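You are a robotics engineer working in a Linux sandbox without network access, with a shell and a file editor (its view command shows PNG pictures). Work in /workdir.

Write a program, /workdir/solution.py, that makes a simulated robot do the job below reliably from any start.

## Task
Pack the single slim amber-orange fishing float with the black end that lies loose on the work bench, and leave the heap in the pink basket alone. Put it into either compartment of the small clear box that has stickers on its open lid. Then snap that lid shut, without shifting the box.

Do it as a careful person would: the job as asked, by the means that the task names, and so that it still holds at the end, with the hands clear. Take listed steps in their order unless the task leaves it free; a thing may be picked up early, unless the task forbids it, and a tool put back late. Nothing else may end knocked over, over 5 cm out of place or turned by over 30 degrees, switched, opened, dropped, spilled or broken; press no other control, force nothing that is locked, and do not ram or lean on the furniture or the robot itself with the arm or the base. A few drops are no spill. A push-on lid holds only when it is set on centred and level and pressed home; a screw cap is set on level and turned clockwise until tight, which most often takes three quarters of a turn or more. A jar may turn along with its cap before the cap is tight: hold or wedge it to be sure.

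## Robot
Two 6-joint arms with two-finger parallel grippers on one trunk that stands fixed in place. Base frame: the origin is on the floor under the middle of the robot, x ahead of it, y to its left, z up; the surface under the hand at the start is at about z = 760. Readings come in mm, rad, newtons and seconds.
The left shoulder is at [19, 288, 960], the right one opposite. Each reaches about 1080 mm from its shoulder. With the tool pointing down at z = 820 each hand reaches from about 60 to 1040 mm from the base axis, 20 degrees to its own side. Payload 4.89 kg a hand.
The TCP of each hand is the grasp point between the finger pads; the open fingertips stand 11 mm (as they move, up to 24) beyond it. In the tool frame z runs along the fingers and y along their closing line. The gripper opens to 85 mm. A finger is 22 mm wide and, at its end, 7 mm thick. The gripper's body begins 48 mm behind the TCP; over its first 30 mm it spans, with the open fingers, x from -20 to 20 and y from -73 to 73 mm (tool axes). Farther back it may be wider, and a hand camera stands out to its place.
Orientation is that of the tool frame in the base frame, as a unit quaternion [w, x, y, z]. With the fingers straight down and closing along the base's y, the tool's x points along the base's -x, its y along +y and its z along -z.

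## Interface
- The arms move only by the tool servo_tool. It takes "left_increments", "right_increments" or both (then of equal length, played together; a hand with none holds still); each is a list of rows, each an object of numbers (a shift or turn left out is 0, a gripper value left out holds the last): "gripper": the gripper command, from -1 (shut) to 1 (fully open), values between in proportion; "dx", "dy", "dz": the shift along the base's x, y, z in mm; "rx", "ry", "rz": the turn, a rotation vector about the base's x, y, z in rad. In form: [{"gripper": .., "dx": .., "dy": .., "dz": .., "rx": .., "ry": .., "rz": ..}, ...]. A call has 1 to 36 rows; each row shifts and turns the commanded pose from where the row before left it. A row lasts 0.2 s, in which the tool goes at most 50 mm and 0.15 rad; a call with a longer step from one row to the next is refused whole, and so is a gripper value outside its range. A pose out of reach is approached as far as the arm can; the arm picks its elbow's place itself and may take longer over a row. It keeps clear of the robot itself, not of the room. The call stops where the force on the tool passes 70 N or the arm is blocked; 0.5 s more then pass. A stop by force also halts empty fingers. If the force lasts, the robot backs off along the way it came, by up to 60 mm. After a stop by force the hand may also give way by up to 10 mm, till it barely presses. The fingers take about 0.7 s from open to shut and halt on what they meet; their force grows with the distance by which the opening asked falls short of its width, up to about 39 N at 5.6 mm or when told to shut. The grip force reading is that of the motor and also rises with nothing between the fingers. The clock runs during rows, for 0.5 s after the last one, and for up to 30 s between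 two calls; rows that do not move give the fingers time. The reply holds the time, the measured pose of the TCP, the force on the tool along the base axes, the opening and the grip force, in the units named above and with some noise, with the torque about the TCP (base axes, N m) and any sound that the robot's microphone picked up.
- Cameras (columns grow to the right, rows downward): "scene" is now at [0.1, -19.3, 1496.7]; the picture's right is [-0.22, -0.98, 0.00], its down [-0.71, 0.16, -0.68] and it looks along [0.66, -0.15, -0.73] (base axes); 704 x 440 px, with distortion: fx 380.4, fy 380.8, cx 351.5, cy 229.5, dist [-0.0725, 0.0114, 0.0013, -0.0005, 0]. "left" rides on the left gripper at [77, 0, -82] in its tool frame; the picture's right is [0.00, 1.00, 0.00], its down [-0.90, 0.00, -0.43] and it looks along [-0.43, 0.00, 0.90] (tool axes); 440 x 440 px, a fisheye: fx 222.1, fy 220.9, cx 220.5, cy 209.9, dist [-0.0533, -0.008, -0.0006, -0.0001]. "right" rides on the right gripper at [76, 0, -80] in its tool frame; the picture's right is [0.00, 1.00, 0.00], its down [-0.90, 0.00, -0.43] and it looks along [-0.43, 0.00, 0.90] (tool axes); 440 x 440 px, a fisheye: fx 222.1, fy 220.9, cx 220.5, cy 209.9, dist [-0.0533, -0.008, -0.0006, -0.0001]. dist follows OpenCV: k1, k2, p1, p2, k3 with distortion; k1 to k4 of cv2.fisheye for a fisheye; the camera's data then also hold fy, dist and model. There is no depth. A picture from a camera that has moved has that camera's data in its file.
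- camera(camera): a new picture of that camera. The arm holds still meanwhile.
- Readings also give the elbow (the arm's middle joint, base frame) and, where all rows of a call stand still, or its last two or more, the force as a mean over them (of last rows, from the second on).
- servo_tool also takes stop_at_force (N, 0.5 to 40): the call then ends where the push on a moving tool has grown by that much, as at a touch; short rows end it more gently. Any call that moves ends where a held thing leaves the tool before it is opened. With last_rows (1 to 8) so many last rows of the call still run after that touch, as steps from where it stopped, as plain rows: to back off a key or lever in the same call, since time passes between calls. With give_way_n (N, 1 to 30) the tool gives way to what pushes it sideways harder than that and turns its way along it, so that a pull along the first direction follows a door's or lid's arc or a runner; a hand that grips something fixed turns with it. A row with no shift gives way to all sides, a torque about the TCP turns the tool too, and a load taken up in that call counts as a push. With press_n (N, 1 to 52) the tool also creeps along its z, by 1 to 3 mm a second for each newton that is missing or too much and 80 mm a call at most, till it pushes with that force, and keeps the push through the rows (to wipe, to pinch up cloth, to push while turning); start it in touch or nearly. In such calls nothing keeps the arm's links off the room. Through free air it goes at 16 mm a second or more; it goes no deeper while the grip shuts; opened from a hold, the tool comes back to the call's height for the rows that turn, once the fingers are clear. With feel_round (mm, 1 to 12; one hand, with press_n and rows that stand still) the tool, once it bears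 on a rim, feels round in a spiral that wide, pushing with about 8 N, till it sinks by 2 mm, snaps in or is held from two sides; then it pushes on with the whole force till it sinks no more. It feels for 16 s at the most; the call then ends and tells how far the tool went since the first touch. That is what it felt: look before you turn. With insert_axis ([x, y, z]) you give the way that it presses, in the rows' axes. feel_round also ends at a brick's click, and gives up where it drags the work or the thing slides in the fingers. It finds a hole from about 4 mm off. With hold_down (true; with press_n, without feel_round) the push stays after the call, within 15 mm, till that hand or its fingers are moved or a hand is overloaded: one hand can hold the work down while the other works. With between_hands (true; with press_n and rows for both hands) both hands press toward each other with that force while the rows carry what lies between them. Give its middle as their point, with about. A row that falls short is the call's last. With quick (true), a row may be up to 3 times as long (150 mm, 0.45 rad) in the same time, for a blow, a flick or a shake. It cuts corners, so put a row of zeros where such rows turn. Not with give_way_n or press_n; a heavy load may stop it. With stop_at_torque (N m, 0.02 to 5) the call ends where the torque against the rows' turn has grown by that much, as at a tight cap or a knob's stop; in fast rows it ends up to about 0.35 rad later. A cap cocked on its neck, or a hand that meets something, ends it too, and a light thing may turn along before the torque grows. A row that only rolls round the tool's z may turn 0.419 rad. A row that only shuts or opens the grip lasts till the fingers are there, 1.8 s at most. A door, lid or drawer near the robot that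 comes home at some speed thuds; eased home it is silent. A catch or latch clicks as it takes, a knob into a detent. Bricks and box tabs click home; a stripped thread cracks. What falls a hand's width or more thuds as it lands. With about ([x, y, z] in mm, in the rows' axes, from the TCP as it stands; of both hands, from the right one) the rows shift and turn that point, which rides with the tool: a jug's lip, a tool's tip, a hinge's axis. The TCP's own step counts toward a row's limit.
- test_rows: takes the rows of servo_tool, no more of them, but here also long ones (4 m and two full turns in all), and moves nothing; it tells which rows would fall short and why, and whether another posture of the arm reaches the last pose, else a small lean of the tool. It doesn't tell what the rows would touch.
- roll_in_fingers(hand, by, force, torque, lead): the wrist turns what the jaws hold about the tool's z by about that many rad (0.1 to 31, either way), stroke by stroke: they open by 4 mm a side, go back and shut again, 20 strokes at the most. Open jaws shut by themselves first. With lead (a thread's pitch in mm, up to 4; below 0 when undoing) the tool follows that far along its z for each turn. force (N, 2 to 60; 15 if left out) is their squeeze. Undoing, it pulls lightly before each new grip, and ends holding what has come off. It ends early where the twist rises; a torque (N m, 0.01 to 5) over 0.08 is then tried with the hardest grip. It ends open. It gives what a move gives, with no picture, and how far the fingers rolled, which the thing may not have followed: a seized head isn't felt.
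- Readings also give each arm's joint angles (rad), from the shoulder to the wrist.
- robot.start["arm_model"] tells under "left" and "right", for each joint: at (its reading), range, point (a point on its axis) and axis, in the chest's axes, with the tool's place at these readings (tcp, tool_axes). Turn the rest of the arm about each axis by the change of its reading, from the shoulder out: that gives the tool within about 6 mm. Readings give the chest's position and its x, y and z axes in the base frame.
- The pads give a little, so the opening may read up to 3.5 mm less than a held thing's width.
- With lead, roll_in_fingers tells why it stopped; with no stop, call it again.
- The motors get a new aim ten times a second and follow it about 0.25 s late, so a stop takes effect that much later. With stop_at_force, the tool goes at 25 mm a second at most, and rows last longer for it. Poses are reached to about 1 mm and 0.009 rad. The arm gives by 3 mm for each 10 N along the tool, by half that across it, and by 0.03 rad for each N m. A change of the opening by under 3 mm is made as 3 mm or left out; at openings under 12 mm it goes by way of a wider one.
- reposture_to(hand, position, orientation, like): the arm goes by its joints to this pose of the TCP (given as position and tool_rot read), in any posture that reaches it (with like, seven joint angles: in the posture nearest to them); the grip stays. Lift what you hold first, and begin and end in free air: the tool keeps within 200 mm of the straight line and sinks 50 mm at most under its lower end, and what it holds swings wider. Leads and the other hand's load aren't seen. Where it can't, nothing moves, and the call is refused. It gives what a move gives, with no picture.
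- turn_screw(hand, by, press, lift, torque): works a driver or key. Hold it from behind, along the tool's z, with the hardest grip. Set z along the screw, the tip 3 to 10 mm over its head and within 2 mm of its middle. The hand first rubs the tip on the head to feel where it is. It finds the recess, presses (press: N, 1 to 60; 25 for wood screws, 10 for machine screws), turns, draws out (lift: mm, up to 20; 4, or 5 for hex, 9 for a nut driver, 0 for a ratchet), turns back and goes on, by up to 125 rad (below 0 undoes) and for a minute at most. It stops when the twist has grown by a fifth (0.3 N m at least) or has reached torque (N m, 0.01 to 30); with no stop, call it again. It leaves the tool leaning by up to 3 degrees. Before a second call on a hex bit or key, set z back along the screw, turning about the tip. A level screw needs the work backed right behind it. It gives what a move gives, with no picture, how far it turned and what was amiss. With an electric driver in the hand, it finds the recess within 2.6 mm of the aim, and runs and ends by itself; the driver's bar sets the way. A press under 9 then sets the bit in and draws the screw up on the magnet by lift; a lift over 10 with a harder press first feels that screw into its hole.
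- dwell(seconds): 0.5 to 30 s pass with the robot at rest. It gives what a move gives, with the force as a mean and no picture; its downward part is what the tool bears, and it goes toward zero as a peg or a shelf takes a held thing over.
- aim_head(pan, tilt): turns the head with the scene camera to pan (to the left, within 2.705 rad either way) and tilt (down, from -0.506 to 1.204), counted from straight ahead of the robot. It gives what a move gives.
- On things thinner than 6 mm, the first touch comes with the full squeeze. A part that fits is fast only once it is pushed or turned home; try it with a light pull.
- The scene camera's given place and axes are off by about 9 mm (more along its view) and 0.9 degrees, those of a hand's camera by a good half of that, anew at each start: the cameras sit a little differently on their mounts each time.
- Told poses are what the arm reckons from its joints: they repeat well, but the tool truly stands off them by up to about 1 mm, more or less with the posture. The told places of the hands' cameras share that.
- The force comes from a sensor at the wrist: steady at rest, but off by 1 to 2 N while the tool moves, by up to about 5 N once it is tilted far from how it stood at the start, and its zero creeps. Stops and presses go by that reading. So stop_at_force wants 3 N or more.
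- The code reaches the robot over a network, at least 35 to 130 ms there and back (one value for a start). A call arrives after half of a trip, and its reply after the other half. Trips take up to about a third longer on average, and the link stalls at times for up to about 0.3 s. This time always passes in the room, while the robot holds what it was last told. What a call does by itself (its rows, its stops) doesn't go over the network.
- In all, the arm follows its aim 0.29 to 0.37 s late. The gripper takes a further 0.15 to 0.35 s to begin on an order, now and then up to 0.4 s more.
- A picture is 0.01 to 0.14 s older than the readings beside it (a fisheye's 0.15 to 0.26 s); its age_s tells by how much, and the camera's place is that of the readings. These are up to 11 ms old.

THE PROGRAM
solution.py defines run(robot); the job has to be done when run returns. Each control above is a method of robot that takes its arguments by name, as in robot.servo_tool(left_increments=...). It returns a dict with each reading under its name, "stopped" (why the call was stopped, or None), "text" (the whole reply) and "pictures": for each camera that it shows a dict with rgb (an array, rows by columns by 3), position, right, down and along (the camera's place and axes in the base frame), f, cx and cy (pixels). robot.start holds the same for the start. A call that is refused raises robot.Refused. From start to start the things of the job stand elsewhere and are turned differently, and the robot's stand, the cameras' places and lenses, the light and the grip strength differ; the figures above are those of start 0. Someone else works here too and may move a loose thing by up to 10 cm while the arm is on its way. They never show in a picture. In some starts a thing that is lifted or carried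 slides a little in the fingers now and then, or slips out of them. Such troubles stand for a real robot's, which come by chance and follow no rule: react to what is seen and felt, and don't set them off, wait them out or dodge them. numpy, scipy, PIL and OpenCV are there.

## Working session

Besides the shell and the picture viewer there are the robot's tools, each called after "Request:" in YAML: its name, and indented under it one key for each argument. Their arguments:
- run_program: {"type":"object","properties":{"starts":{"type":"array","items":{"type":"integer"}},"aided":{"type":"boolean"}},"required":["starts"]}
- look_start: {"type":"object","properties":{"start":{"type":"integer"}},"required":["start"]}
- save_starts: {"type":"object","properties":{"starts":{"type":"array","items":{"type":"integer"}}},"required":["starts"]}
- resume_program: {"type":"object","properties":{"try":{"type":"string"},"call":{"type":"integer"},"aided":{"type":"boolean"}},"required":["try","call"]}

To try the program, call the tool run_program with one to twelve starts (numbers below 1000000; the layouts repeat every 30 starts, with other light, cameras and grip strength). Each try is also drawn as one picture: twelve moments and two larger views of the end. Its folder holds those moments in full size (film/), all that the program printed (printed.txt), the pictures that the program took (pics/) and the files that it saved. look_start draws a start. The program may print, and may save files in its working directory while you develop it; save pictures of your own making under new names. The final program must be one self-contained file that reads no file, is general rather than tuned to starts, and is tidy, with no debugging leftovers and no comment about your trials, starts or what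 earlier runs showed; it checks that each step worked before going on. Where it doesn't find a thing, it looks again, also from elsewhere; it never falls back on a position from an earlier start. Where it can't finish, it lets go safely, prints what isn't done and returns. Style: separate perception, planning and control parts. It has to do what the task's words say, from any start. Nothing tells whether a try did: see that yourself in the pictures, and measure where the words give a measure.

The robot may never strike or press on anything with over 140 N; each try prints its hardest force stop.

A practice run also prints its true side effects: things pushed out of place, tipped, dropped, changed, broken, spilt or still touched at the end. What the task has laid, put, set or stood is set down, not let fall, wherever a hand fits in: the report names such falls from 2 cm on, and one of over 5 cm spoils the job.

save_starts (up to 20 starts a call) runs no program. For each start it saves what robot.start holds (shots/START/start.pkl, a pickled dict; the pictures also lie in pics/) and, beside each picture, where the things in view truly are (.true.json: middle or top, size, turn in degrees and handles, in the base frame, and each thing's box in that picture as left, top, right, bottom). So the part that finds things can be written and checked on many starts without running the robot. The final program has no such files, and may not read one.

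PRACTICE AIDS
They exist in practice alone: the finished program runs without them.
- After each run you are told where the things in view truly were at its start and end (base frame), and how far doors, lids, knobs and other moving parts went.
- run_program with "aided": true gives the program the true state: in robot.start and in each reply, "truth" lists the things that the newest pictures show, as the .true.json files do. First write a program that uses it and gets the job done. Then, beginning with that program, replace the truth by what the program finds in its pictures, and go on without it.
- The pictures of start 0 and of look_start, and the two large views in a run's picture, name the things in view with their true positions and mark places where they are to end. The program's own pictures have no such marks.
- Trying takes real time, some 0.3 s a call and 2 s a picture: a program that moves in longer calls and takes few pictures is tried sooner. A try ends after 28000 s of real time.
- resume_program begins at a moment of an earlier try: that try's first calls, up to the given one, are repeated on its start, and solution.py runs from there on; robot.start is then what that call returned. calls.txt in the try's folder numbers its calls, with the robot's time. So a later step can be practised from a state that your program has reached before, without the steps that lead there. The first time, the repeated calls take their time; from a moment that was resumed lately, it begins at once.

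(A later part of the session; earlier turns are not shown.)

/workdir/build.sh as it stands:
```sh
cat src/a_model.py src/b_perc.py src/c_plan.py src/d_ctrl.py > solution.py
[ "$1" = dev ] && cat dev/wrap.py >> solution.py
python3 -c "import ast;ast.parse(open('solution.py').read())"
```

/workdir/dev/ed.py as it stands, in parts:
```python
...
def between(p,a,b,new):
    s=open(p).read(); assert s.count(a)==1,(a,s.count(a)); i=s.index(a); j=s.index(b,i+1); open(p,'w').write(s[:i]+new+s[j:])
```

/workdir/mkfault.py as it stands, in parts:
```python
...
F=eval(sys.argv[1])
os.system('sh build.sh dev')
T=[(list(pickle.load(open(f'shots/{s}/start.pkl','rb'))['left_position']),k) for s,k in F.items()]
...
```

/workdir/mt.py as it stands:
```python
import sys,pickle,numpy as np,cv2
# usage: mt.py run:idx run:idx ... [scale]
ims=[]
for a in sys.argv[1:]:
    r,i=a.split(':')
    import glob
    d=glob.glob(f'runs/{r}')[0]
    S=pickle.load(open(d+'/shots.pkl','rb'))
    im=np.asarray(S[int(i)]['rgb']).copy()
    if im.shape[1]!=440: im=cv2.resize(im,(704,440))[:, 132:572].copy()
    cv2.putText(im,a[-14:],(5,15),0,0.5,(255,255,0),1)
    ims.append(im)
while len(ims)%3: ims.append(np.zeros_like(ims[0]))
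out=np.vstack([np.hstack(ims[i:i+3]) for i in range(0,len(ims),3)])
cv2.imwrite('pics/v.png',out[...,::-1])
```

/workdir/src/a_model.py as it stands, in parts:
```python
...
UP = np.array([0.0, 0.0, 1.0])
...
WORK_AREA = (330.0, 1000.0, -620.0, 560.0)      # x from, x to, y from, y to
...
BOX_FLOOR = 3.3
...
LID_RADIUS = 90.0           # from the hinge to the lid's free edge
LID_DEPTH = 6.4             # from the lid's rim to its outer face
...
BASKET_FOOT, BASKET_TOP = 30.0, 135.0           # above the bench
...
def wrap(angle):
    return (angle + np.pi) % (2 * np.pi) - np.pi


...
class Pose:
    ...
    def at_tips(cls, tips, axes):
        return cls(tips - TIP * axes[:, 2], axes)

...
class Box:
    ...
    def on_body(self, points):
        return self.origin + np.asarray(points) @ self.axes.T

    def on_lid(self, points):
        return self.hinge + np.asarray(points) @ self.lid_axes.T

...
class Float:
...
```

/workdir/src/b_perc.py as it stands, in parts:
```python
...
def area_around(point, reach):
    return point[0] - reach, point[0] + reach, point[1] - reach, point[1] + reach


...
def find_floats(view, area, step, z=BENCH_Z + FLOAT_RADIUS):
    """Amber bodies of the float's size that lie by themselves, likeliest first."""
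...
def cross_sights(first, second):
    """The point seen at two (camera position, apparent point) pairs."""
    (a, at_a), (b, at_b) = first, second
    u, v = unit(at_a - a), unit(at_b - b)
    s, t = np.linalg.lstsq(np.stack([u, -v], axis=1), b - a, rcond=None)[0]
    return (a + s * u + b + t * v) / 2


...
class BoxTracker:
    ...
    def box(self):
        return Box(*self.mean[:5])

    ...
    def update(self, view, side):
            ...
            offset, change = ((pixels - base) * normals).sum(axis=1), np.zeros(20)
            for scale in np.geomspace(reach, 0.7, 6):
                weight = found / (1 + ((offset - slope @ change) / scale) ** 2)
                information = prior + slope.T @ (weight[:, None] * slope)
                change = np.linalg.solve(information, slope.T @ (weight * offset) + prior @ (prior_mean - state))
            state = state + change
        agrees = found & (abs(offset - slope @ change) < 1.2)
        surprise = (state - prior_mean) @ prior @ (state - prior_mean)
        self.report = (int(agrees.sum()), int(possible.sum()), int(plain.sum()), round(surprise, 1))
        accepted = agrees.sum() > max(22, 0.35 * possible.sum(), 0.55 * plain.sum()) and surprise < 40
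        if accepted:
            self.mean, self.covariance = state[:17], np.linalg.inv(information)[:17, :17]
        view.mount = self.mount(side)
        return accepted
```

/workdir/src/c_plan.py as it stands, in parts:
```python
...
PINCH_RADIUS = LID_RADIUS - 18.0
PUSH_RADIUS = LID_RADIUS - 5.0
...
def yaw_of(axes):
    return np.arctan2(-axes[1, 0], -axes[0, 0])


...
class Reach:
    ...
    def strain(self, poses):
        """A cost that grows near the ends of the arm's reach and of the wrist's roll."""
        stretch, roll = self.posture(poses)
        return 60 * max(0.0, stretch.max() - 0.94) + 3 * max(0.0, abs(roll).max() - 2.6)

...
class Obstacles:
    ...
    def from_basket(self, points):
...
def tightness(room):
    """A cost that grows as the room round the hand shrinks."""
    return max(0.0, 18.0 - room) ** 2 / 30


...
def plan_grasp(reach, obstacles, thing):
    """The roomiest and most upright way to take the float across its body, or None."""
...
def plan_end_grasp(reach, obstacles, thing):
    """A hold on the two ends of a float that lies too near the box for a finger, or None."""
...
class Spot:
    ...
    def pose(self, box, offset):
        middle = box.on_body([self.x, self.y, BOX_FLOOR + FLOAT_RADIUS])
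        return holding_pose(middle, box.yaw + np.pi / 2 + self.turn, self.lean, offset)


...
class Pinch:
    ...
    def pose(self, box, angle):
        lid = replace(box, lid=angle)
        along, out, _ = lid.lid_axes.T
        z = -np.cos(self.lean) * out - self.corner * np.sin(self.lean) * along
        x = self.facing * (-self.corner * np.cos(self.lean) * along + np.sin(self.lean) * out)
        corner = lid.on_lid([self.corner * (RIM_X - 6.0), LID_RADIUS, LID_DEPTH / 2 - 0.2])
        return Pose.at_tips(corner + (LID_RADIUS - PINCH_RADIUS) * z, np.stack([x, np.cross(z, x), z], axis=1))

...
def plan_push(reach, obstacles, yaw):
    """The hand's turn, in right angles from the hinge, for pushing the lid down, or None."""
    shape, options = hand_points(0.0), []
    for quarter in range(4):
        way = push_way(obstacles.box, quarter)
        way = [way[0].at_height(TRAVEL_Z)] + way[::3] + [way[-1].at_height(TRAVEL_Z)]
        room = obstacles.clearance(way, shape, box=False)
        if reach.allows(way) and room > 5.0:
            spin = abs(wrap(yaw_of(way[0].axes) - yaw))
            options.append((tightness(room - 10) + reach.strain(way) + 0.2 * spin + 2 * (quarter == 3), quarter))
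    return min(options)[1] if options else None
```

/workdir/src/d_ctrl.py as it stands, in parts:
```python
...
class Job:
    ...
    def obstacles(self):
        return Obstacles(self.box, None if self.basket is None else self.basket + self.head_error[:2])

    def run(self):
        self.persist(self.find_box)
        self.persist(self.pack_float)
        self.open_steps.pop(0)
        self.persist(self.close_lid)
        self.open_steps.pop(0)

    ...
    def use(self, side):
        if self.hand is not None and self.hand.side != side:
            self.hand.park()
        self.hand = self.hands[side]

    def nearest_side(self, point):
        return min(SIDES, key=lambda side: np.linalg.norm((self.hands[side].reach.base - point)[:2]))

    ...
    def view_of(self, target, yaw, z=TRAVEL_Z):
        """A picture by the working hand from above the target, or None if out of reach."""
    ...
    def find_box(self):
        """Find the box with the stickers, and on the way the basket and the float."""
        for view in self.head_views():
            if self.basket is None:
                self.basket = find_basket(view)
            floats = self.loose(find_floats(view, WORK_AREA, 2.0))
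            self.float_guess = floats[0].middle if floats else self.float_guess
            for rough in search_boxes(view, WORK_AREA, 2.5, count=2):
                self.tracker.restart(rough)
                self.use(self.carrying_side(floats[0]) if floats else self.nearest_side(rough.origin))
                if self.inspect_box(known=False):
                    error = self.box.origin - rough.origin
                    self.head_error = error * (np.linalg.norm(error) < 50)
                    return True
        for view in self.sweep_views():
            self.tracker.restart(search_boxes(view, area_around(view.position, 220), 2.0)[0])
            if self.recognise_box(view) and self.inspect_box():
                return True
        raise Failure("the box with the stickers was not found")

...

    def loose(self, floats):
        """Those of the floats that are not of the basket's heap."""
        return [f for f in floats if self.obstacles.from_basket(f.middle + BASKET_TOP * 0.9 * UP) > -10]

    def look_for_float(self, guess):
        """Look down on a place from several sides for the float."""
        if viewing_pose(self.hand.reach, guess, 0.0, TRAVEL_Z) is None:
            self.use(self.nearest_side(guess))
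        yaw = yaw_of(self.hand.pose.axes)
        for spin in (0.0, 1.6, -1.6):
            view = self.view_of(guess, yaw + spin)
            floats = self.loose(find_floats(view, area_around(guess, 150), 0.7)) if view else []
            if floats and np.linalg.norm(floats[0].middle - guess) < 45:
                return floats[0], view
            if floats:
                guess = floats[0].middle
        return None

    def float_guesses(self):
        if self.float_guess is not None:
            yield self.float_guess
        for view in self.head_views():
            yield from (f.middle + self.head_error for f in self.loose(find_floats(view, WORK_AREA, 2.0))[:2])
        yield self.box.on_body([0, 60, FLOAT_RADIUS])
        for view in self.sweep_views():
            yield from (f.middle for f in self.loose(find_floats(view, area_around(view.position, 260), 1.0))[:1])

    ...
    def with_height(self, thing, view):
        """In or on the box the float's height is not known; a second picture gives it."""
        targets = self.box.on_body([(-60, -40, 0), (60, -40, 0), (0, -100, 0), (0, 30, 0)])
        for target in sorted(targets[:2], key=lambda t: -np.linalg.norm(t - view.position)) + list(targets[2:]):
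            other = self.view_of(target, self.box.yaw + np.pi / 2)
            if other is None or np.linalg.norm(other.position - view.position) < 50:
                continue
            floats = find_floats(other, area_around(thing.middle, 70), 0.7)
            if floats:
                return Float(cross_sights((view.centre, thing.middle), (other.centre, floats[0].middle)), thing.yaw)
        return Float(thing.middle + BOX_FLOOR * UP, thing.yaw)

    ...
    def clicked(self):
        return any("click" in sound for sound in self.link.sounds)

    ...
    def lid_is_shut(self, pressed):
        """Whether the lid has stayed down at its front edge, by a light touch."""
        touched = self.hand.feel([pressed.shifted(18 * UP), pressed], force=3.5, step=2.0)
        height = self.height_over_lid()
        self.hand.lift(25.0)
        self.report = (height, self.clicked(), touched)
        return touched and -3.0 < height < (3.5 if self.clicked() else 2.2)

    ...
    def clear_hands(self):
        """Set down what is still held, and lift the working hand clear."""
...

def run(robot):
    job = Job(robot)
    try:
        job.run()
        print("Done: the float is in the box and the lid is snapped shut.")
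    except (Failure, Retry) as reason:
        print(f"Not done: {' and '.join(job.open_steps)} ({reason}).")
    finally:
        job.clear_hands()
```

Request:
run_program:
  starts: [3,0,4,8,9,12]
  aided: true

```text
start 3: the program ran to its end; ended at 177 s after 92 calls; force stops 0; side effects: none; picture: runs/015_start3/film.png
truly, at the start (base frame, mm): amber float middle [751.0, 59.0, 765.0], turned -127.0 degrees; labelled sorting box middle [648.0, -189.0, 775.0], turned 32.0 degrees; labelled sorting box lid middle [609.0, -127.0, 827.0], turned to 120.1 degrees (shut 0.0, open 182.0); mobile phone middle [786.0, -556.0, 764.0], turned -84.0 degrees
truly, at the end (base frame, mm): amber float middle [627.0, -213.0, 768.0], turned -58.0 degrees; labelled sorting box middle [650.0, -192.0, 775.0], turned 32.0 degrees; labelled sorting box lid middle [650.0, -192.0, 796.0], turned to -0.0 degrees (shut 0.0, open 182.0); small lime float middle [978.0, -132.0, 829.0], turned 64.0 degrees; wooden float middle [986.0, -183.0, 818.0], turned 53.0 degrees; white bottle cap middle [840.0, -450.0, 766.0], turned -90.0 degrees; pink basket middle [989.0, -111.0, 842.0], turned -86.0 degrees; wooden float middle [978.0, -102.0, 823.0], turned -85.0 degrees; steel rod middle [938.0, -431.0, 762.0], turned -87.0 degrees; red and navy float middle [1022.0, -76.0, 819.0], turned 30.0 degrees; wooden float middle [1039.0, -132.0, 820.0], turned 117.0 degrees; frosted sorting box middle [1032.0, -299.0, 805.0], turned -89.0 degrees; pliers handle middle [932.0, -457.0, 765.0], turned to 0.0 degrees (shut 0.0, open 28.0); mobile phone middle [786.0, -556.0, 764.0], turned -84.0 degrees; red and navy float middle [1007.0, -47.0, 814.0], turned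 -169.0 degrees; flat-nosed pliers middle [932.0, -471.0, 764.0], turned -90.0 degrees
truly, parts that move: labelled sorting box lid turns from 0 (shut) to 182 (open) degrees: 120.1 at the start, -0 to 120.4 on the way, -0 at the end; pliers handle turns from 0 (shut) to 28 (open) degrees: 0 at the start, 0 to 0 on the way, 0 at the end
Trying again: injected.
Trying again: the float slipped out of the fingers.
Done: the float is in the box and the lid is snapped shut.

start 0: the program ran to its end; ended at 171 s after 89 calls; force stops 0; side effects: none; picture: runs/015_start0/film.png
truly, at the start (base frame, mm): amber float middle [510.0, 32.0, 765.0], turned -125.0 degrees; labelled sorting box middle [686.0, -73.0, 775.0], turned -118.0 degrees; labelled sorting box lid middle [752.0, -107.0, 827.0], turned to 120.1 degrees (shut 0.0, open 182.0); white bottle cap middle [790.0, -400.0, 766.0], turned -90.0 degrees; lime barrel float middle [909.0, -108.0, 817.0], turned 79.0 degrees; small lime float middle [917.0, -128.0, 814.0], turned 98.0 degrees; mobile phone middle [736.0, -506.0, 764.0], turned -84.0 degrees; wooden float middle [936.0, -133.0, 818.0], turned 53.0 degrees; small lime float middle [928.0, -83.0, 829.0], turned 64.0 degrees; steel rod middle [888.0, -381.0, 762.0], turned -87.0 degrees; wooden float middle [918.0, -73.0, 822.0], turned 36.0 degrees; pliers handle middle [882.0, -407.0, 765.0], turned to 0.0 degrees (shut 0.0, open 28.0); small lime float middle [956.0, -125.0, 822.0], turned 55.0 degrees; flat-nosed pliers middle [882.0, -421.0, 764.0], turned -90.0 degrees; pink basket middle [939.0, -61.0, 842.0], turned -86.0 degrees; wooden float middle [928.0, -52.0, 823.0], turned -85.0 degrees
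truly, at the end (base frame, mm): amber float middle [699.0, -44.0, 768.0], turned 153.0 degrees; labelled sorting box middle [687.0, -73.0, 775.0], turned -117.0 degrees; labelled sorting box lid middle [687.0, -73.0, 796.0], turned to -0.0 degrees (shut 0.0, open 182.0); orange float middle [859.0, -29.0, 814.0], turned 42.0 degrees; large lime float middle [861.0, -43.0, 810.0], turned 37.0 degrees; large lime float middle [866.0, -65.0, 820.0], turned -97.0 degrees; red and navy float middle [857.0, -14.0, 818.0], turned -163.0 degrees; large lime float middle [876.0, 2.0, 827.0], turned 6.0 degrees; orange float middle [885.0, -83.0, 822.0], turned 4.0 degrees; pink float middle [870.0, 7.0, 814.0], turned -19.0 degrees; wooden float middle [879.0, -54.0, 815.0], turned 81.0 degrees; orange float middle [868.0, -132.0, 815.0], turned -41.0 degrees; pink float middle [874.0, -97.0, 809.0], turned 170.0 degrees; orange float middle [879.0, -19.0, 808.0], turned -83.0 degrees; orange float middle [879.0, 20.0, 815.0], turned 24.0 degrees; orange float middle [872.0, 29.0, 807.0], turned 1.0 degrees
truly, parts that move: labelled sorting box lid turns from 0 (shut) to 182 (open) degrees: 120.1 at the start, -0 to 120.4 on the way, -0 at the end; pliers handle turns from 0 (shut) to 28 (open) degrees: 0 at the start, 0 to 0 on the way, 0 at the end
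Trying again: injected.
Trying again: the float slipped out of the fingers.
Done: the float is in the box and the lid is snapped shut.

start 4: the program ran to its end; ended at 139 s after 73 calls; force stops 0; side effects: float amber on the floor; picture: runs/015_start4/film.png
truly, at the start (base frame, mm): amber float middle [503.0, -45.0, 765.0], turned -51.0 degrees; labelled sorting box middle [556.0, 67.0, 775.0], turned 36.0 degrees; labelled sorting box lid middle [513.0, 127.0, 827.0], turned to 120.1 degrees (shut 0.0, open 182.0); maroon bead bag middle [1018.0, 462.0, 853.0], turned -93.0 degrees; knotted bead bag middle [1023.0, 398.0, 856.0], turned -93.0 degrees; small paper bag middle [1041.0, 465.0, 852.0]; line stop carton middle [1030.0, 441.0, 774.0], turned -93.0 degrees
truly, at the end (base frame, mm): labelled sorting box middle [556.0, 67.0, 775.0], turned 36.0 degrees; labelled sorting box lid middle [513.0, 127.0, 827.0], turned to 120.1 degrees (shut 0.0, open 182.0); wooden float middle [896.0, -124.0, 821.0], turned -79.0 degrees; wooden float middle [890.0, -34.0, 819.0], turned 90.0 degrees; pink float middle [893.0, -8.0, 799.0], turned -93.0 degrees; lime barrel float middle [959.0, -109.0, 817.0], turned 79.0 degrees; large lime float middle [926.0, 2.0, 827.0], turned 6.0 degrees; white bottle cap middle [840.0, -400.0, 766.0], turned -90.0 degrees; pink float middle [953.0, -62.0, 815.0], turned 39.0 degrees; small lime float middle [967.0, -128.0, 814.0], turned 98.0 degrees; wooden float middle [952.0, -37.0, 822.0], turned 54.0 degrees; pink float middle [958.0, -95.0, 811.0], turned 177.0 degrees; wooden float middle [968.0, -73.0, 822.0], turned 36.0 degrees; orange float middle [951.0, -20.0, 822.0], turned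 32.0 degrees; small lime float middle [978.0, -83.0, 829.0], turned 64.0 degrees; wooden float middle [986.0, -133.0, 818.0], turned 53.0 degrees
truly, parts that move: labelled sorting box lid turns from 0 (shut) to 182 (open) degrees: 120.1 at the start, 120.1 to 120.1 on the way, 120.1 at the end
Trying again: injected.
Trying again: the float slipped out of the fingers.
Not done: the float is not in the box and the lid is not snapped shut (the float was not found).

start 8: the program ran to its end; ended at 200 s after 96 calls; force stops 0; side effects: none; picture: runs/015_start8/film.png
truly, at the start (base frame, mm): amber float middle [739.0, 202.0, 765.0], turned -44.0 degrees; labelled sorting box middle [596.0, -266.0, 775.0], turned 167.0 degrees; labelled sorting box lid middle [579.0, -338.0, 827.0], turned to 120.1 degrees (shut 0.0, open 182.0); mobile phone middle [686.0, -456.0, 764.0], turned -84.0 degrees; white bottle cap middle [740.0, -350.0, 766.0], turned -90.0 degrees; swivel box lid middle [816.0, -498.0, 800.0], turned to -0.0 degrees (shut 0.0, open 182.0); swivel bag middle [815.0, -454.0, 774.0], turned 5.0 degrees; swivel box middle [816.0, -498.0, 777.0], turned -87.0 degrees; red jar lid middle [700.0, -670.0, 767.0], turned -90.0 degrees; swivel bag middle [823.0, -542.0, 775.0], turned -2.0 degrees; flat-nosed pliers middle [832.0, -371.0, 764.0], turned -90.0 degrees; pliers handle middle [832.0, -357.0, 765.0], turned to 0.0 degrees (shut 0.0, open 28.0); steel rod middle [838.0, -331.0, 762.0], turned -87.0 degrees; small lime float middle [874.0, 72.0, 819.0], turned 79.0 degrees; pink float middle [869.0, 28.0, 819.0], turned -50.0 degrees; wooden float middle [867.0, 48.0, 818.0], turned 149.0 degrees
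truly, at the end (base frame, mm): amber float middle [626.0, -272.0, 768.0], turned -104.0 degrees; labelled sorting box middle [596.0, -269.0, 775.0], turned 166.0 degrees; labelled sorting box lid middle [596.0, -269.0, 796.0], turned to -0.0 degrees (shut 0.0, open 182.0); white bottle cap middle [740.0, -350.0, 766.0], turned -90.0 degrees; wooden float middle [796.0, -74.0, 821.0], turned -79.0 degrees; wooden float middle [801.0, -52.0, 820.0], turned -63.0 degrees; mobile phone middle [686.0, -456.0, 764.0], turned -84.0 degrees; lime barrel float middle [799.0, -28.0, 822.0], turned -47.0 degrees; steel rod middle [838.0, -331.0, 762.0], turned -87.0 degrees; pliers handle middle [832.0, -357.0, 765.0], turned to 0.0 degrees (shut 0.0, open 28.0); flat-nosed pliers middle [832.0, -371.0, 764.0], turned -90.0 degrees; small lime float middle [867.0, -78.0, 814.0], turned 98.0 degrees; lime barrel float middle [859.0, -58.0, 817.0], turned 79.0 degrees; large lime float middle [816.0, -15.0, 820.0], turned -97.0 degrees; wooden float middle [790.0, 16.0, 819.0], turned 90.0 degrees; wooden float middle [886.0, -83.0, 818.0], turned 53.0 degrees
truly, parts that move: labelled sorting box lid turns from 0 (shut) to 182 (open) degrees: 120.1 at the start, -0 to 120.1 on the way, -0 at the end; swivel box lid turns from 0 (shut) to 182 (open) degrees: -0 at the start, -0 to -0 on the way, -0 at the end; pliers handle turns from 0 (shut) to 28 (open) degrees: 0 at the start, 0 to 0 on the way, 0 at the end
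Done: the float is in the box and the lid is snapped shut.

start 9: the program ran to its end; ended at 232 s after 112 calls; force stops 0; side effects: none; picture: runs/015_start9/film.png
truly, at the start (base frame, mm): amber float middle [824.0, -16.0, 765.0], turned -156.0 degrees; labelled sorting box middle [543.0, 42.0, 775.0], turned 179.0 degrees; labelled sorting box lid middle [542.0, -31.0, 827.0], turned to 120.1 degrees (shut 0.0, open 182.0)
truly, at the end (base frame, mm): amber float middle [571.0, 48.0, 768.0], turned 89.0 degrees; labelled sorting box middle [542.0, 42.0, 775.0], turned 179.0 degrees; labelled sorting box lid middle [542.0, 42.0, 796.0], turned to -0.0 degrees (shut 0.0, open 182.0); wooden float middle [890.0, 16.0, 819.0], turned 90.0 degrees
truly, parts that move: labelled sorting box lid turns from 0 (shut) to 182 (open) degrees: 120.1 at the start, -0 to 120.1 on the way, -0 at the end
Trying again: injected.
Trying again: the float slipped out of the fingers.
Done: the float is in the box and the lid is snapped shut.

start 12: the program ran to its end; ended at 176 s after 88 calls; force stops 0; side effects: none; picture: runs/015_start12/film.png
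truly, at the start (base frame, mm): amber float middle [546.0, -156.0, 765.0], turned -124.0 degrees; labelled sorting box middle [564.0, -42.0, 775.0], turned -22.0 degrees; labelled sorting box lid middle [591.0, 27.0, 827.0], turned to 120.1 degrees (shut 0.0, open 182.0); white bottle cap middle [790.0, -400.0, 766.0], turned -90.0 degrees; mobile phone middle [736.0, -506.0, 764.0], turned -84.0 degrees; large lime float middle [876.0, 2.0, 827.0], turned 6.0 degrees; swivel box lid middle [866.0, -548.0, 800.0], turned to -0.0 degrees (shut 0.0, open 182.0); pliers handle middle [882.0, -407.0, 765.0], turned to 0.0 degrees (shut 0.0, open 28.0); swivel bag middle [865.0, -504.0, 774.0], turned 5.0 degrees; orange float middle [899.0, 33.0, 817.0], turned -2.0 degrees; flat-nosed pliers middle [882.0, -421.0, 764.0], turned -90.0 degrees; steel rod middle [888.0, -381.0, 762.0], turned -87.0 degrees; wooden float middle [906.0, 15.0, 819.0], turned -28.0 degrees; swivel box middle [866.0, -548.0, 777.0], turned -87.0 degrees; orange float middle [901.0, -20.0, 822.0], turned 32.0 degrees; pink float middle [896.0, -20.0, 811.0], turned -58.0 degrees
truly, at the end (base frame, mm): amber float middle [533.0, -33.0, 768.0], turned 68.0 degrees; labelled sorting box middle [563.0, -41.0, 775.0], turned -22.0 degrees; labelled sorting box lid middle [563.0, -41.0, 796.0], turned to -0.0 degrees (shut 0.0, open 182.0); wooden float middle [840.0, -34.0, 819.0], turned 90.0 degrees; lime barrel float middle [849.0, -78.0, 822.0], turned -47.0 degrees; wooden float middle [851.0, -102.0, 820.0], turned -63.0 degrees; orange float middle [841.0, -17.0, 812.0], turned 112.0 degrees; small lime float middle [843.0, 12.0, 817.0], turned 72.0 degrees; red and navy float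 middle [850.0, -65.0, 814.0], turned -117.0 degrees; orange float middle [849.0, -102.0, 807.0], turned -85.0 degrees; orange float middle [859.0, -29.0, 814.0], turned 42.0 degrees; orange float middle [853.0, -70.0, 799.0], turned -47.0 degrees; large lime float middle [861.0, -43.0, 810.0], turned 37.0 degrees; pink float middle [843.0, -8.0, 799.0], turned -93.0 degrees; red and navy float middle [857.0, -14.0, 818.0], turned -163.0 degrees; pink float middle [854.0, -42.0, 798.0], turned 125.0 degrees
truly, parts that move: labelled sorting box lid turns from 0 (shut) to 182 (open) degrees: 120.1 at the start, -0 to 120.1 on the way, -0 at the end; swivel box lid turns from 0 (shut) to 182 (open) degrees: -0 at the start, -0 to -0 on the way, -0 at the end; pliers handle turns from 0 (shut) to 28 (open) degrees: 0 at the start, 0 to 0 on the way, 0 at the end
Trying again: injected.
Trying again: the float slipped out of the fingers.
Done: the float is in the box and the lid is snapped shut.
```

```bash
cd /workdir && for s in 9 4 8; do echo == $s; sed -n '/ pick (/,/choose/p' runs/015_start$s/log.txt | sed 's/np.float64//g' | grep -v ' grip \| box True' | cut -c1-130 | head -24; done; python3 mt.py 015_start4:6 015_start4:7 015_start4:8
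```

```text
== 9
  47.8 #5 pick (-0.5, 30.0, 6.4, 9.3)
  47.8 #6 held 10.85117302052786
  51.5 #7 held 11.375216637781628
  55.7 #8 held 10.54040404040404
  64.3 #8 INJECT drop
  64.3 #8 deliver raised Retry('injected')
  64.3 #9 held None
  65.5 #9 deliver raised Retry('the float slipped out of the fingers')
  69.7 #10 floats [([557.5, 99.6], 179)] true ([558.0, 100.0, 765.0], 180.0)
  73.7 #11 floats [([557.0, 99.7], 179)] true ([558.0, 100.0, 765.0], 180.0)
  73.7 #11 with_height [557.3  99.7 766.6]
  73.7 #11 use left
  89.1 #12 floats [([558.3, 100.5], -178)] true ([558.0, 100.0, 765.0], 180.0)
  95.5 #12 touch_down [558.2 109.3 755.8]
  95.5 #12 reach_for (61.2, array([-0.,  0., -1.]))
  99.5 #12 pick (0, 61.0, 5.4, 49.3)
  99.5 #13 held 6.681541582150102
 110.7 #13 touch_down [683.2  20.4 758.7]
 115.2 #13 lay_aside 
 115.2 #13 deliver 
 119.2 #14 floats [([683.5, 11.6], 180)] true ([683.0, 12.0, 765.0], 180.0)
 121.0 #15 floats [([683.2, 11.3], 179)] true ([683.0, 12.0, 765.0], 180.0)
 121.0 #15 use left
 129.5 #16 floats [([684.9, 11.4], 179)] true ([683.0, 12.0, 765.0], 180.0)
== 4
  45.7 #5 pick (0, 30.0, 0.0, 9.2)
  45.7 #6 held -0.6791510611735331
  53.4 #7 held -0.6523529411764706
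  57.0 #7 heard thud
  58.3 #7 heard thud
  59.6 #7 INJECT drop
  59.6 #7 deliver raised Retry('injected')
  59.6 #8 held None
  60.6 #8 deliver raised Retry('the float slipped out of the fingers')
  64.7 #9 floats [] true ([338.0, 95.0, 5.0], -70.0)
  73.9 #10 floats [] true ([338.0, 95.0, 5.0], -70.0)
  79.9 #11 floats [] true ([338.0, 95.0, 5.0], -70.0)
  86.5 #12 floats [] true ([338.0, 95.0, 5.0], -70.0)
  88.0 #13 floats [] true ([338.0, 95.0, 5.0], -70.0)
  89.6 #14 floats [] true ([338.0, 95.0, 5.0], -70.0)
  93.5 #15 floats [] true ([338.0, 95.0, 5.0], -70.0)
  97.3 #16 floats [] true ([338.0, 95.0, 5.0], -70.0)
 103.6 #17 floats [] true ([338.0, 95.0, 5.0], -70.0)
 103.6 #17 use left
 107.4 #18 floats [] true ([338.0, 95.0, 5.0], -70.0)
 109.8 #19 floats [] true ([338.0, 95.0, 5.0], -70.0)
 113.7 #20 floats [] true ([338.0, 95.0, 5.0], -70.0)
 113.7 #20 use left
 117.8 #21 floats [] true ([338.0, 95.0, 5.0], -70.0)
== 8
  42.8 #5 pick (0, 30.0, 0.0, 9.2)
  42.8 #6 held -0.7972508591065293
  58.4 #6 touch_down [ 638.1 -127.   761.1]
  61.6 #6 lay_aside 
  61.6 #6 deliver 
  65.7 #7 floats [([636.2, -126.1], -45)] true ([637.0, -126.0, 765.0], -44.0)
  67.3 #8 floats [([635.9, -126.0], -45)] true ([637.0, -126.0, 765.0], -44.0)
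  72.4 #8 use right
  98.8 #12 floats [([636.6, -126.6], -45)] true ([637.0, -126.0, 765.0], -44.0)
 104.3 #12 touch_down [ 635.9 -126.5  760.4]
 104.3 #12 reach_for (30.0, array([-0.,  0., -1.]))
 107.4 #12 pick (0, 30.0, 0.0, 9.2)
 107.4 #13 held -0.622969837587007
 111.0 #14 held -3.0082547169811322
 118.5 #14 touch_down [ 625.6 -270.   764.2]
 122.0 #14 deliver 
 126.1 #15 floats [([624.4, -270.6], -102)] true ([626.0, -270.0, 768.0], -104.0)
 128.1 #16 floats [([625.8, -271.7], -104)] true ([626.0, -270.0, 768.0], -104.0)
 128.1 #16 with_height [ 624.5 -270.1  769.4]
 128.1 #16 use right
 137.2 #17 choose_pinch Pinch(corner=-1, facing=1, lean=0, until=(0.8726646259971648))
```

View /workdir/pics/v.png

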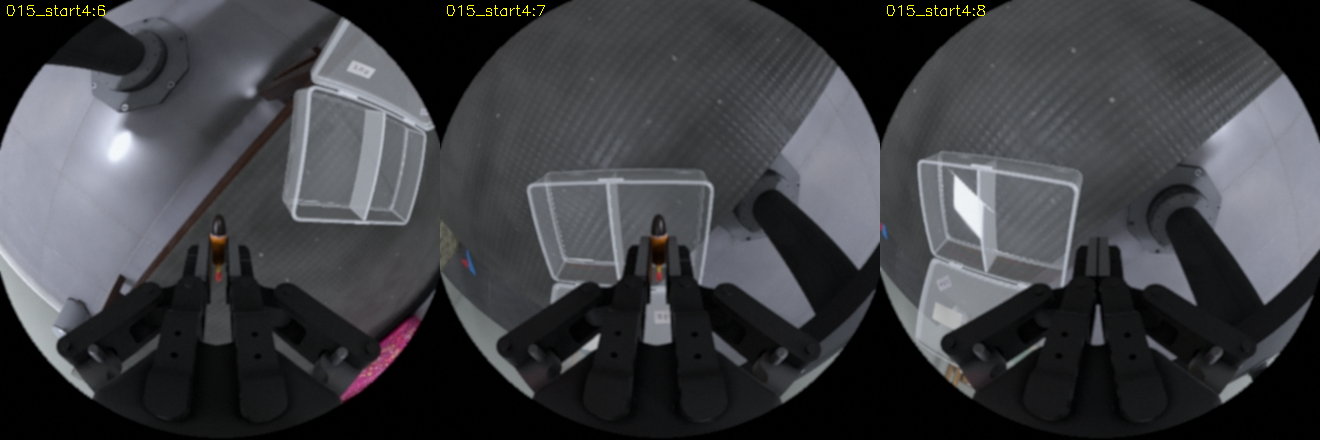

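```bash
cd /workdir && python3 - <<'E'
from dev.ed import *
sub(B,"        self.report = (int(agrees.sum()), int(possible.sum()), int(plain.sum()), round(surprise, 1))\n","")
sub(D,"        self.report = (height, self.clicked(), touched)\n","")
between(D,'def run(robot):','        job.clear_hands()','''def run(robot):
    job = Job(robot)
    try:
        job.run()
        print("Done: the float is in the box and the lid is snapped shut.")
    except Failure as reason:
        print(f"Not done: {' and '.join(job.open_steps)} ({reason}).")
    finally:
''')
open('build.sh','w').write('''cat src/a_model.py src/b_perc.py src/c_plan.py src/d_ctrl.py > solution.py
if [ "$1" = dev ]; then
sed -i 's/^        accepted = agrees.sum()/        self.report = (int(agrees.sum()), int(possible.sum()), int(plain.sum()), round(surprise, 1))\\n&/; s/^        return touched and -3.0/        self.report = (height, self.clicked(), touched)\\n&/' solution.py
cat dev/wrap.py >> solution.py
fi
python3 -c "import ast;ast.parse(open('solution.py').read())"
''')
E
sh build.sh; python3 -m pyflakes solution.py 2>&1 | head; awk 'length>110{print FILENAME": "FNR": "length": "$0}' src/*.py
python3 - <<'E'
import ast,re
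s=open('/workdir/solution.py').read();t=ast.parse(s)
names=set()
for n in ast.walk(t):
    if isinstance(n,(ast.FunctionDef,ast.ClassDef)): names.add(n.name)
    if isinstance(n,ast.Name) and isinstance(n.ctx,ast.Store): names.add(n.id)
    if isinstance(n,ast.Attribute) and isinstance(n.ctx,ast.Store): names.add(n.attr)
    if isinstance(n,ast.arg): names.add(n.arg)
print([n for n in names if len(re.findall(r'\b'+n+r'\b',s))<2])
E
```

```text
python3.13: No module named pyflakes
src/b_perc.py: 389: 113:                 change = np.linalg.solve(information, slope.T @ (weight * offset) + prior @ (prior_mean - state))
src/c_plan.py: 321: 111:         return Pose.at_tips(corner + (LID_RADIUS - PINCH_RADIUS) * z, np.stack([x, np.cross(z, x), z], axis=1))
src/c_plan.py: 341: 115:             cost = tightness(room - 10) + reach.strain(way) + 3 * abs(lean) + 3 * (facing < 0) + 0.1 * (until - 50)
src/c_plan.py: 352: 112:     way = [Pose.at_tips(replace(box, lid=a).on_lid([0, PUSH_RADIUS, LID_DEPTH]) + behind, axes) for a in angles]
src/c_plan.py: 365: 113:             options.append((tightness(room - 10) + reach.strain(way) + 0.2 * spin + 2 * (quarter == 3), quarter))
src/d_ctrl.py: 234: 123:         stations.sort(key=lambda s: s[0] * (1 if wrap(yaw_of(self.hand.pose.axes) - self.box.yaw - np.pi / 2) < 0 else -1))
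src/d_ctrl.py: 286: 114:             yield from (f.middle for f in self.loose(find_floats(view, area_around(view.position, 260), 1.0))[:1])
src/d_ctrl.py: 304: 112:         for target in sorted(targets[:2], key=lambda t: -np.linalg.norm(t - view.position)) + list(targets[2:]):
src/d_ctrl.py: 310: 116:                 return Float(cross_sights((view.centre, thing.middle), (other.centre, floats[0].middle)), thing.yaw)
src/d_ctrl.py: 328: 114:             return grasp.cost + 100 * (not delivers) - 3 * busy + 2 * (side != self.nearest_side(self.box.origin))
src/d_ctrl.py: 348: 114:         grasp = plan_grasp(hand.reach, self.obstacles, thing) or plan_end_grasp(hand.reach, self.obstacles, thing)
[]
```

```bash
cd /workdir && python3 - <<'E'
from dev.ed import *
sub(B,'''                change = np.linalg.solve(information, slope.T @ (weight * offset) + prior @ (prior_mean - state))
''','''                pull = slope.T @ (weight * offset) + prior @ (prior_mean - state)
                change = np.linalg.solve(information, pull)
''')
sub(C,'''        return Pose.at_tips(corner + (LID_RADIUS - PINCH_RADIUS) * z, np.stack([x, np.cross(z, x), z], axis=1))
''','''        axes = np.stack([x, np.cross(z, x), z], axis=1)
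        return Pose.at_tips(corner + (LID_RADIUS - PINCH_RADIUS) * z, axes)
''')
sub(C,'''            cost = tightness(room - 10) + reach.strain(way) + 3 * abs(lean) + 3 * (facing < 0) + 0.1 * (until - 50)
            if room > 5.0:
                options.append((cost, pinch))
''','''            cost = 3 * abs(lean) + 3 * (facing < 0) + 0.1 * (until - 50)
            if room > 5.0:
                options.append((cost + tightness(room - 10) + reach.strain(way), pinch))
''')
sub(C,'''    way = [Pose.at_tips(replace(box, lid=a).on_lid([0, PUSH_RADIUS, LID_DEPTH]) + behind, axes) for a in angles]
''','''    arc = [replace(box, lid=angle).on_lid([0, PUSH_RADIUS, LID_DEPTH]) for angle in angles]
    way = [Pose.at_tips(point + behind, axes) for point in arc]
''')
sub(C,'''            spin = abs(wrap(yaw_of(way[0].axes) - yaw))
            options.append((tightness(room - 10) + reach.strain(way) + 0.2 * spin + 2 * (quarter == 3), quarter))
''','''            cost = 0.2 * abs(wrap(yaw_of(way[0].axes) - yaw)) + 2 * (quarter == 3)
            options.append((cost + tightness(room - 10) + reach.strain(way), quarter))
''')
sub(D,'''        stations.sort(key=lambda s: s[0] * (1 if wrap(yaw_of(self.hand.pose.axes) - self.box.yaw - np.pi / 2) < 0 else -1))
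''','''        if wrap(yaw_of(self.hand.pose.axes) - self.box.yaw - np.pi / 2) >= 0:
            stations.reverse()
''')
between(D,'    def loose(self, floats):','    def look_for_float(','''    def loose_floats(self, view, area, step):
        """The floats in a picture that are not of the basket's heap."""
        rim = 0.9 * BASKET_TOP * UP
        return [f for f in find_floats(view, area, step) if self.obstacles.from_basket(f.middle + rim) > -10]

''')
sub(D,'floats = self.loose(find_floats(view, WORK_AREA, 2.0))\n','floats = self.loose_floats(view, WORK_AREA, 2.0)\n')
sub(D,'self.loose(find_floats(view, area_around(guess, 150), 0.7))','self.loose_floats(view, area_around(guess, 150), 0.7)')
sub(D,'self.loose(find_floats(view, WORK_AREA, 2.0))[:2]','self.loose_floats(view, WORK_AREA, 2.0)[:2]')
sub(D,'self.loose(find_floats(view, area_around(view.position, 260), 1.0))[:1]','self.loose_floats(view, area_around(view.position, 260), 1.0)[:1]')
between(D,'        targets = self.box.on_body([(-60','        return Float(thing.middle + BOX_FLOOR','''        targets = list(self.box.on_body([(-60, -40, 0), (60, -40, 0)]))
        targets.sort(key=lambda target: -np.linalg.norm(target - view.position))
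        for target in targets + list(self.box.on_body([(0, -100, 0), (0, 30, 0)])):
            other = self.view_of(target, self.box.yaw + np.pi / 2)
            if other is None or np.linalg.norm(other.position - view.position) < 50:
                continue
            floats = find_floats(other, area_around(thing.middle, 70), 0.7)
            if floats:
                middle = cross_sights((view.centre, thing.middle), (other.centre, floats[0].middle))
                return Float(middle, thing.yaw)
''')
sub(D,'''            return grasp.cost + 100 * (not delivers) - 3 * busy + 2 * (side != self.nearest_side(self.box.origin))
''','''            far_from_box = side != self.nearest_side(self.box.origin)
            return grasp.cost + 100 * (not delivers) - 3 * busy + 2 * far_from_box
''')
sub(D,'''        hand = self.hand
        grasp = plan_grasp(hand.reach, self.obstacles, thing) or plan_end_grasp(hand.reach, self.obstacles, thing)
''','''        hand, obstacles = self.hand, self.obstacles
        grasp = plan_grasp(hand.reach, obstacles, thing) or plan_end_grasp(hand.reach, obstacles, thing)
''')
E
sh build.sh dev; awk 'length>110{print FILENAME": "FNR": "length": "$0}' src/*.py; grep -n "self.loose(" src/*.py
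```

```text
(no output)
```

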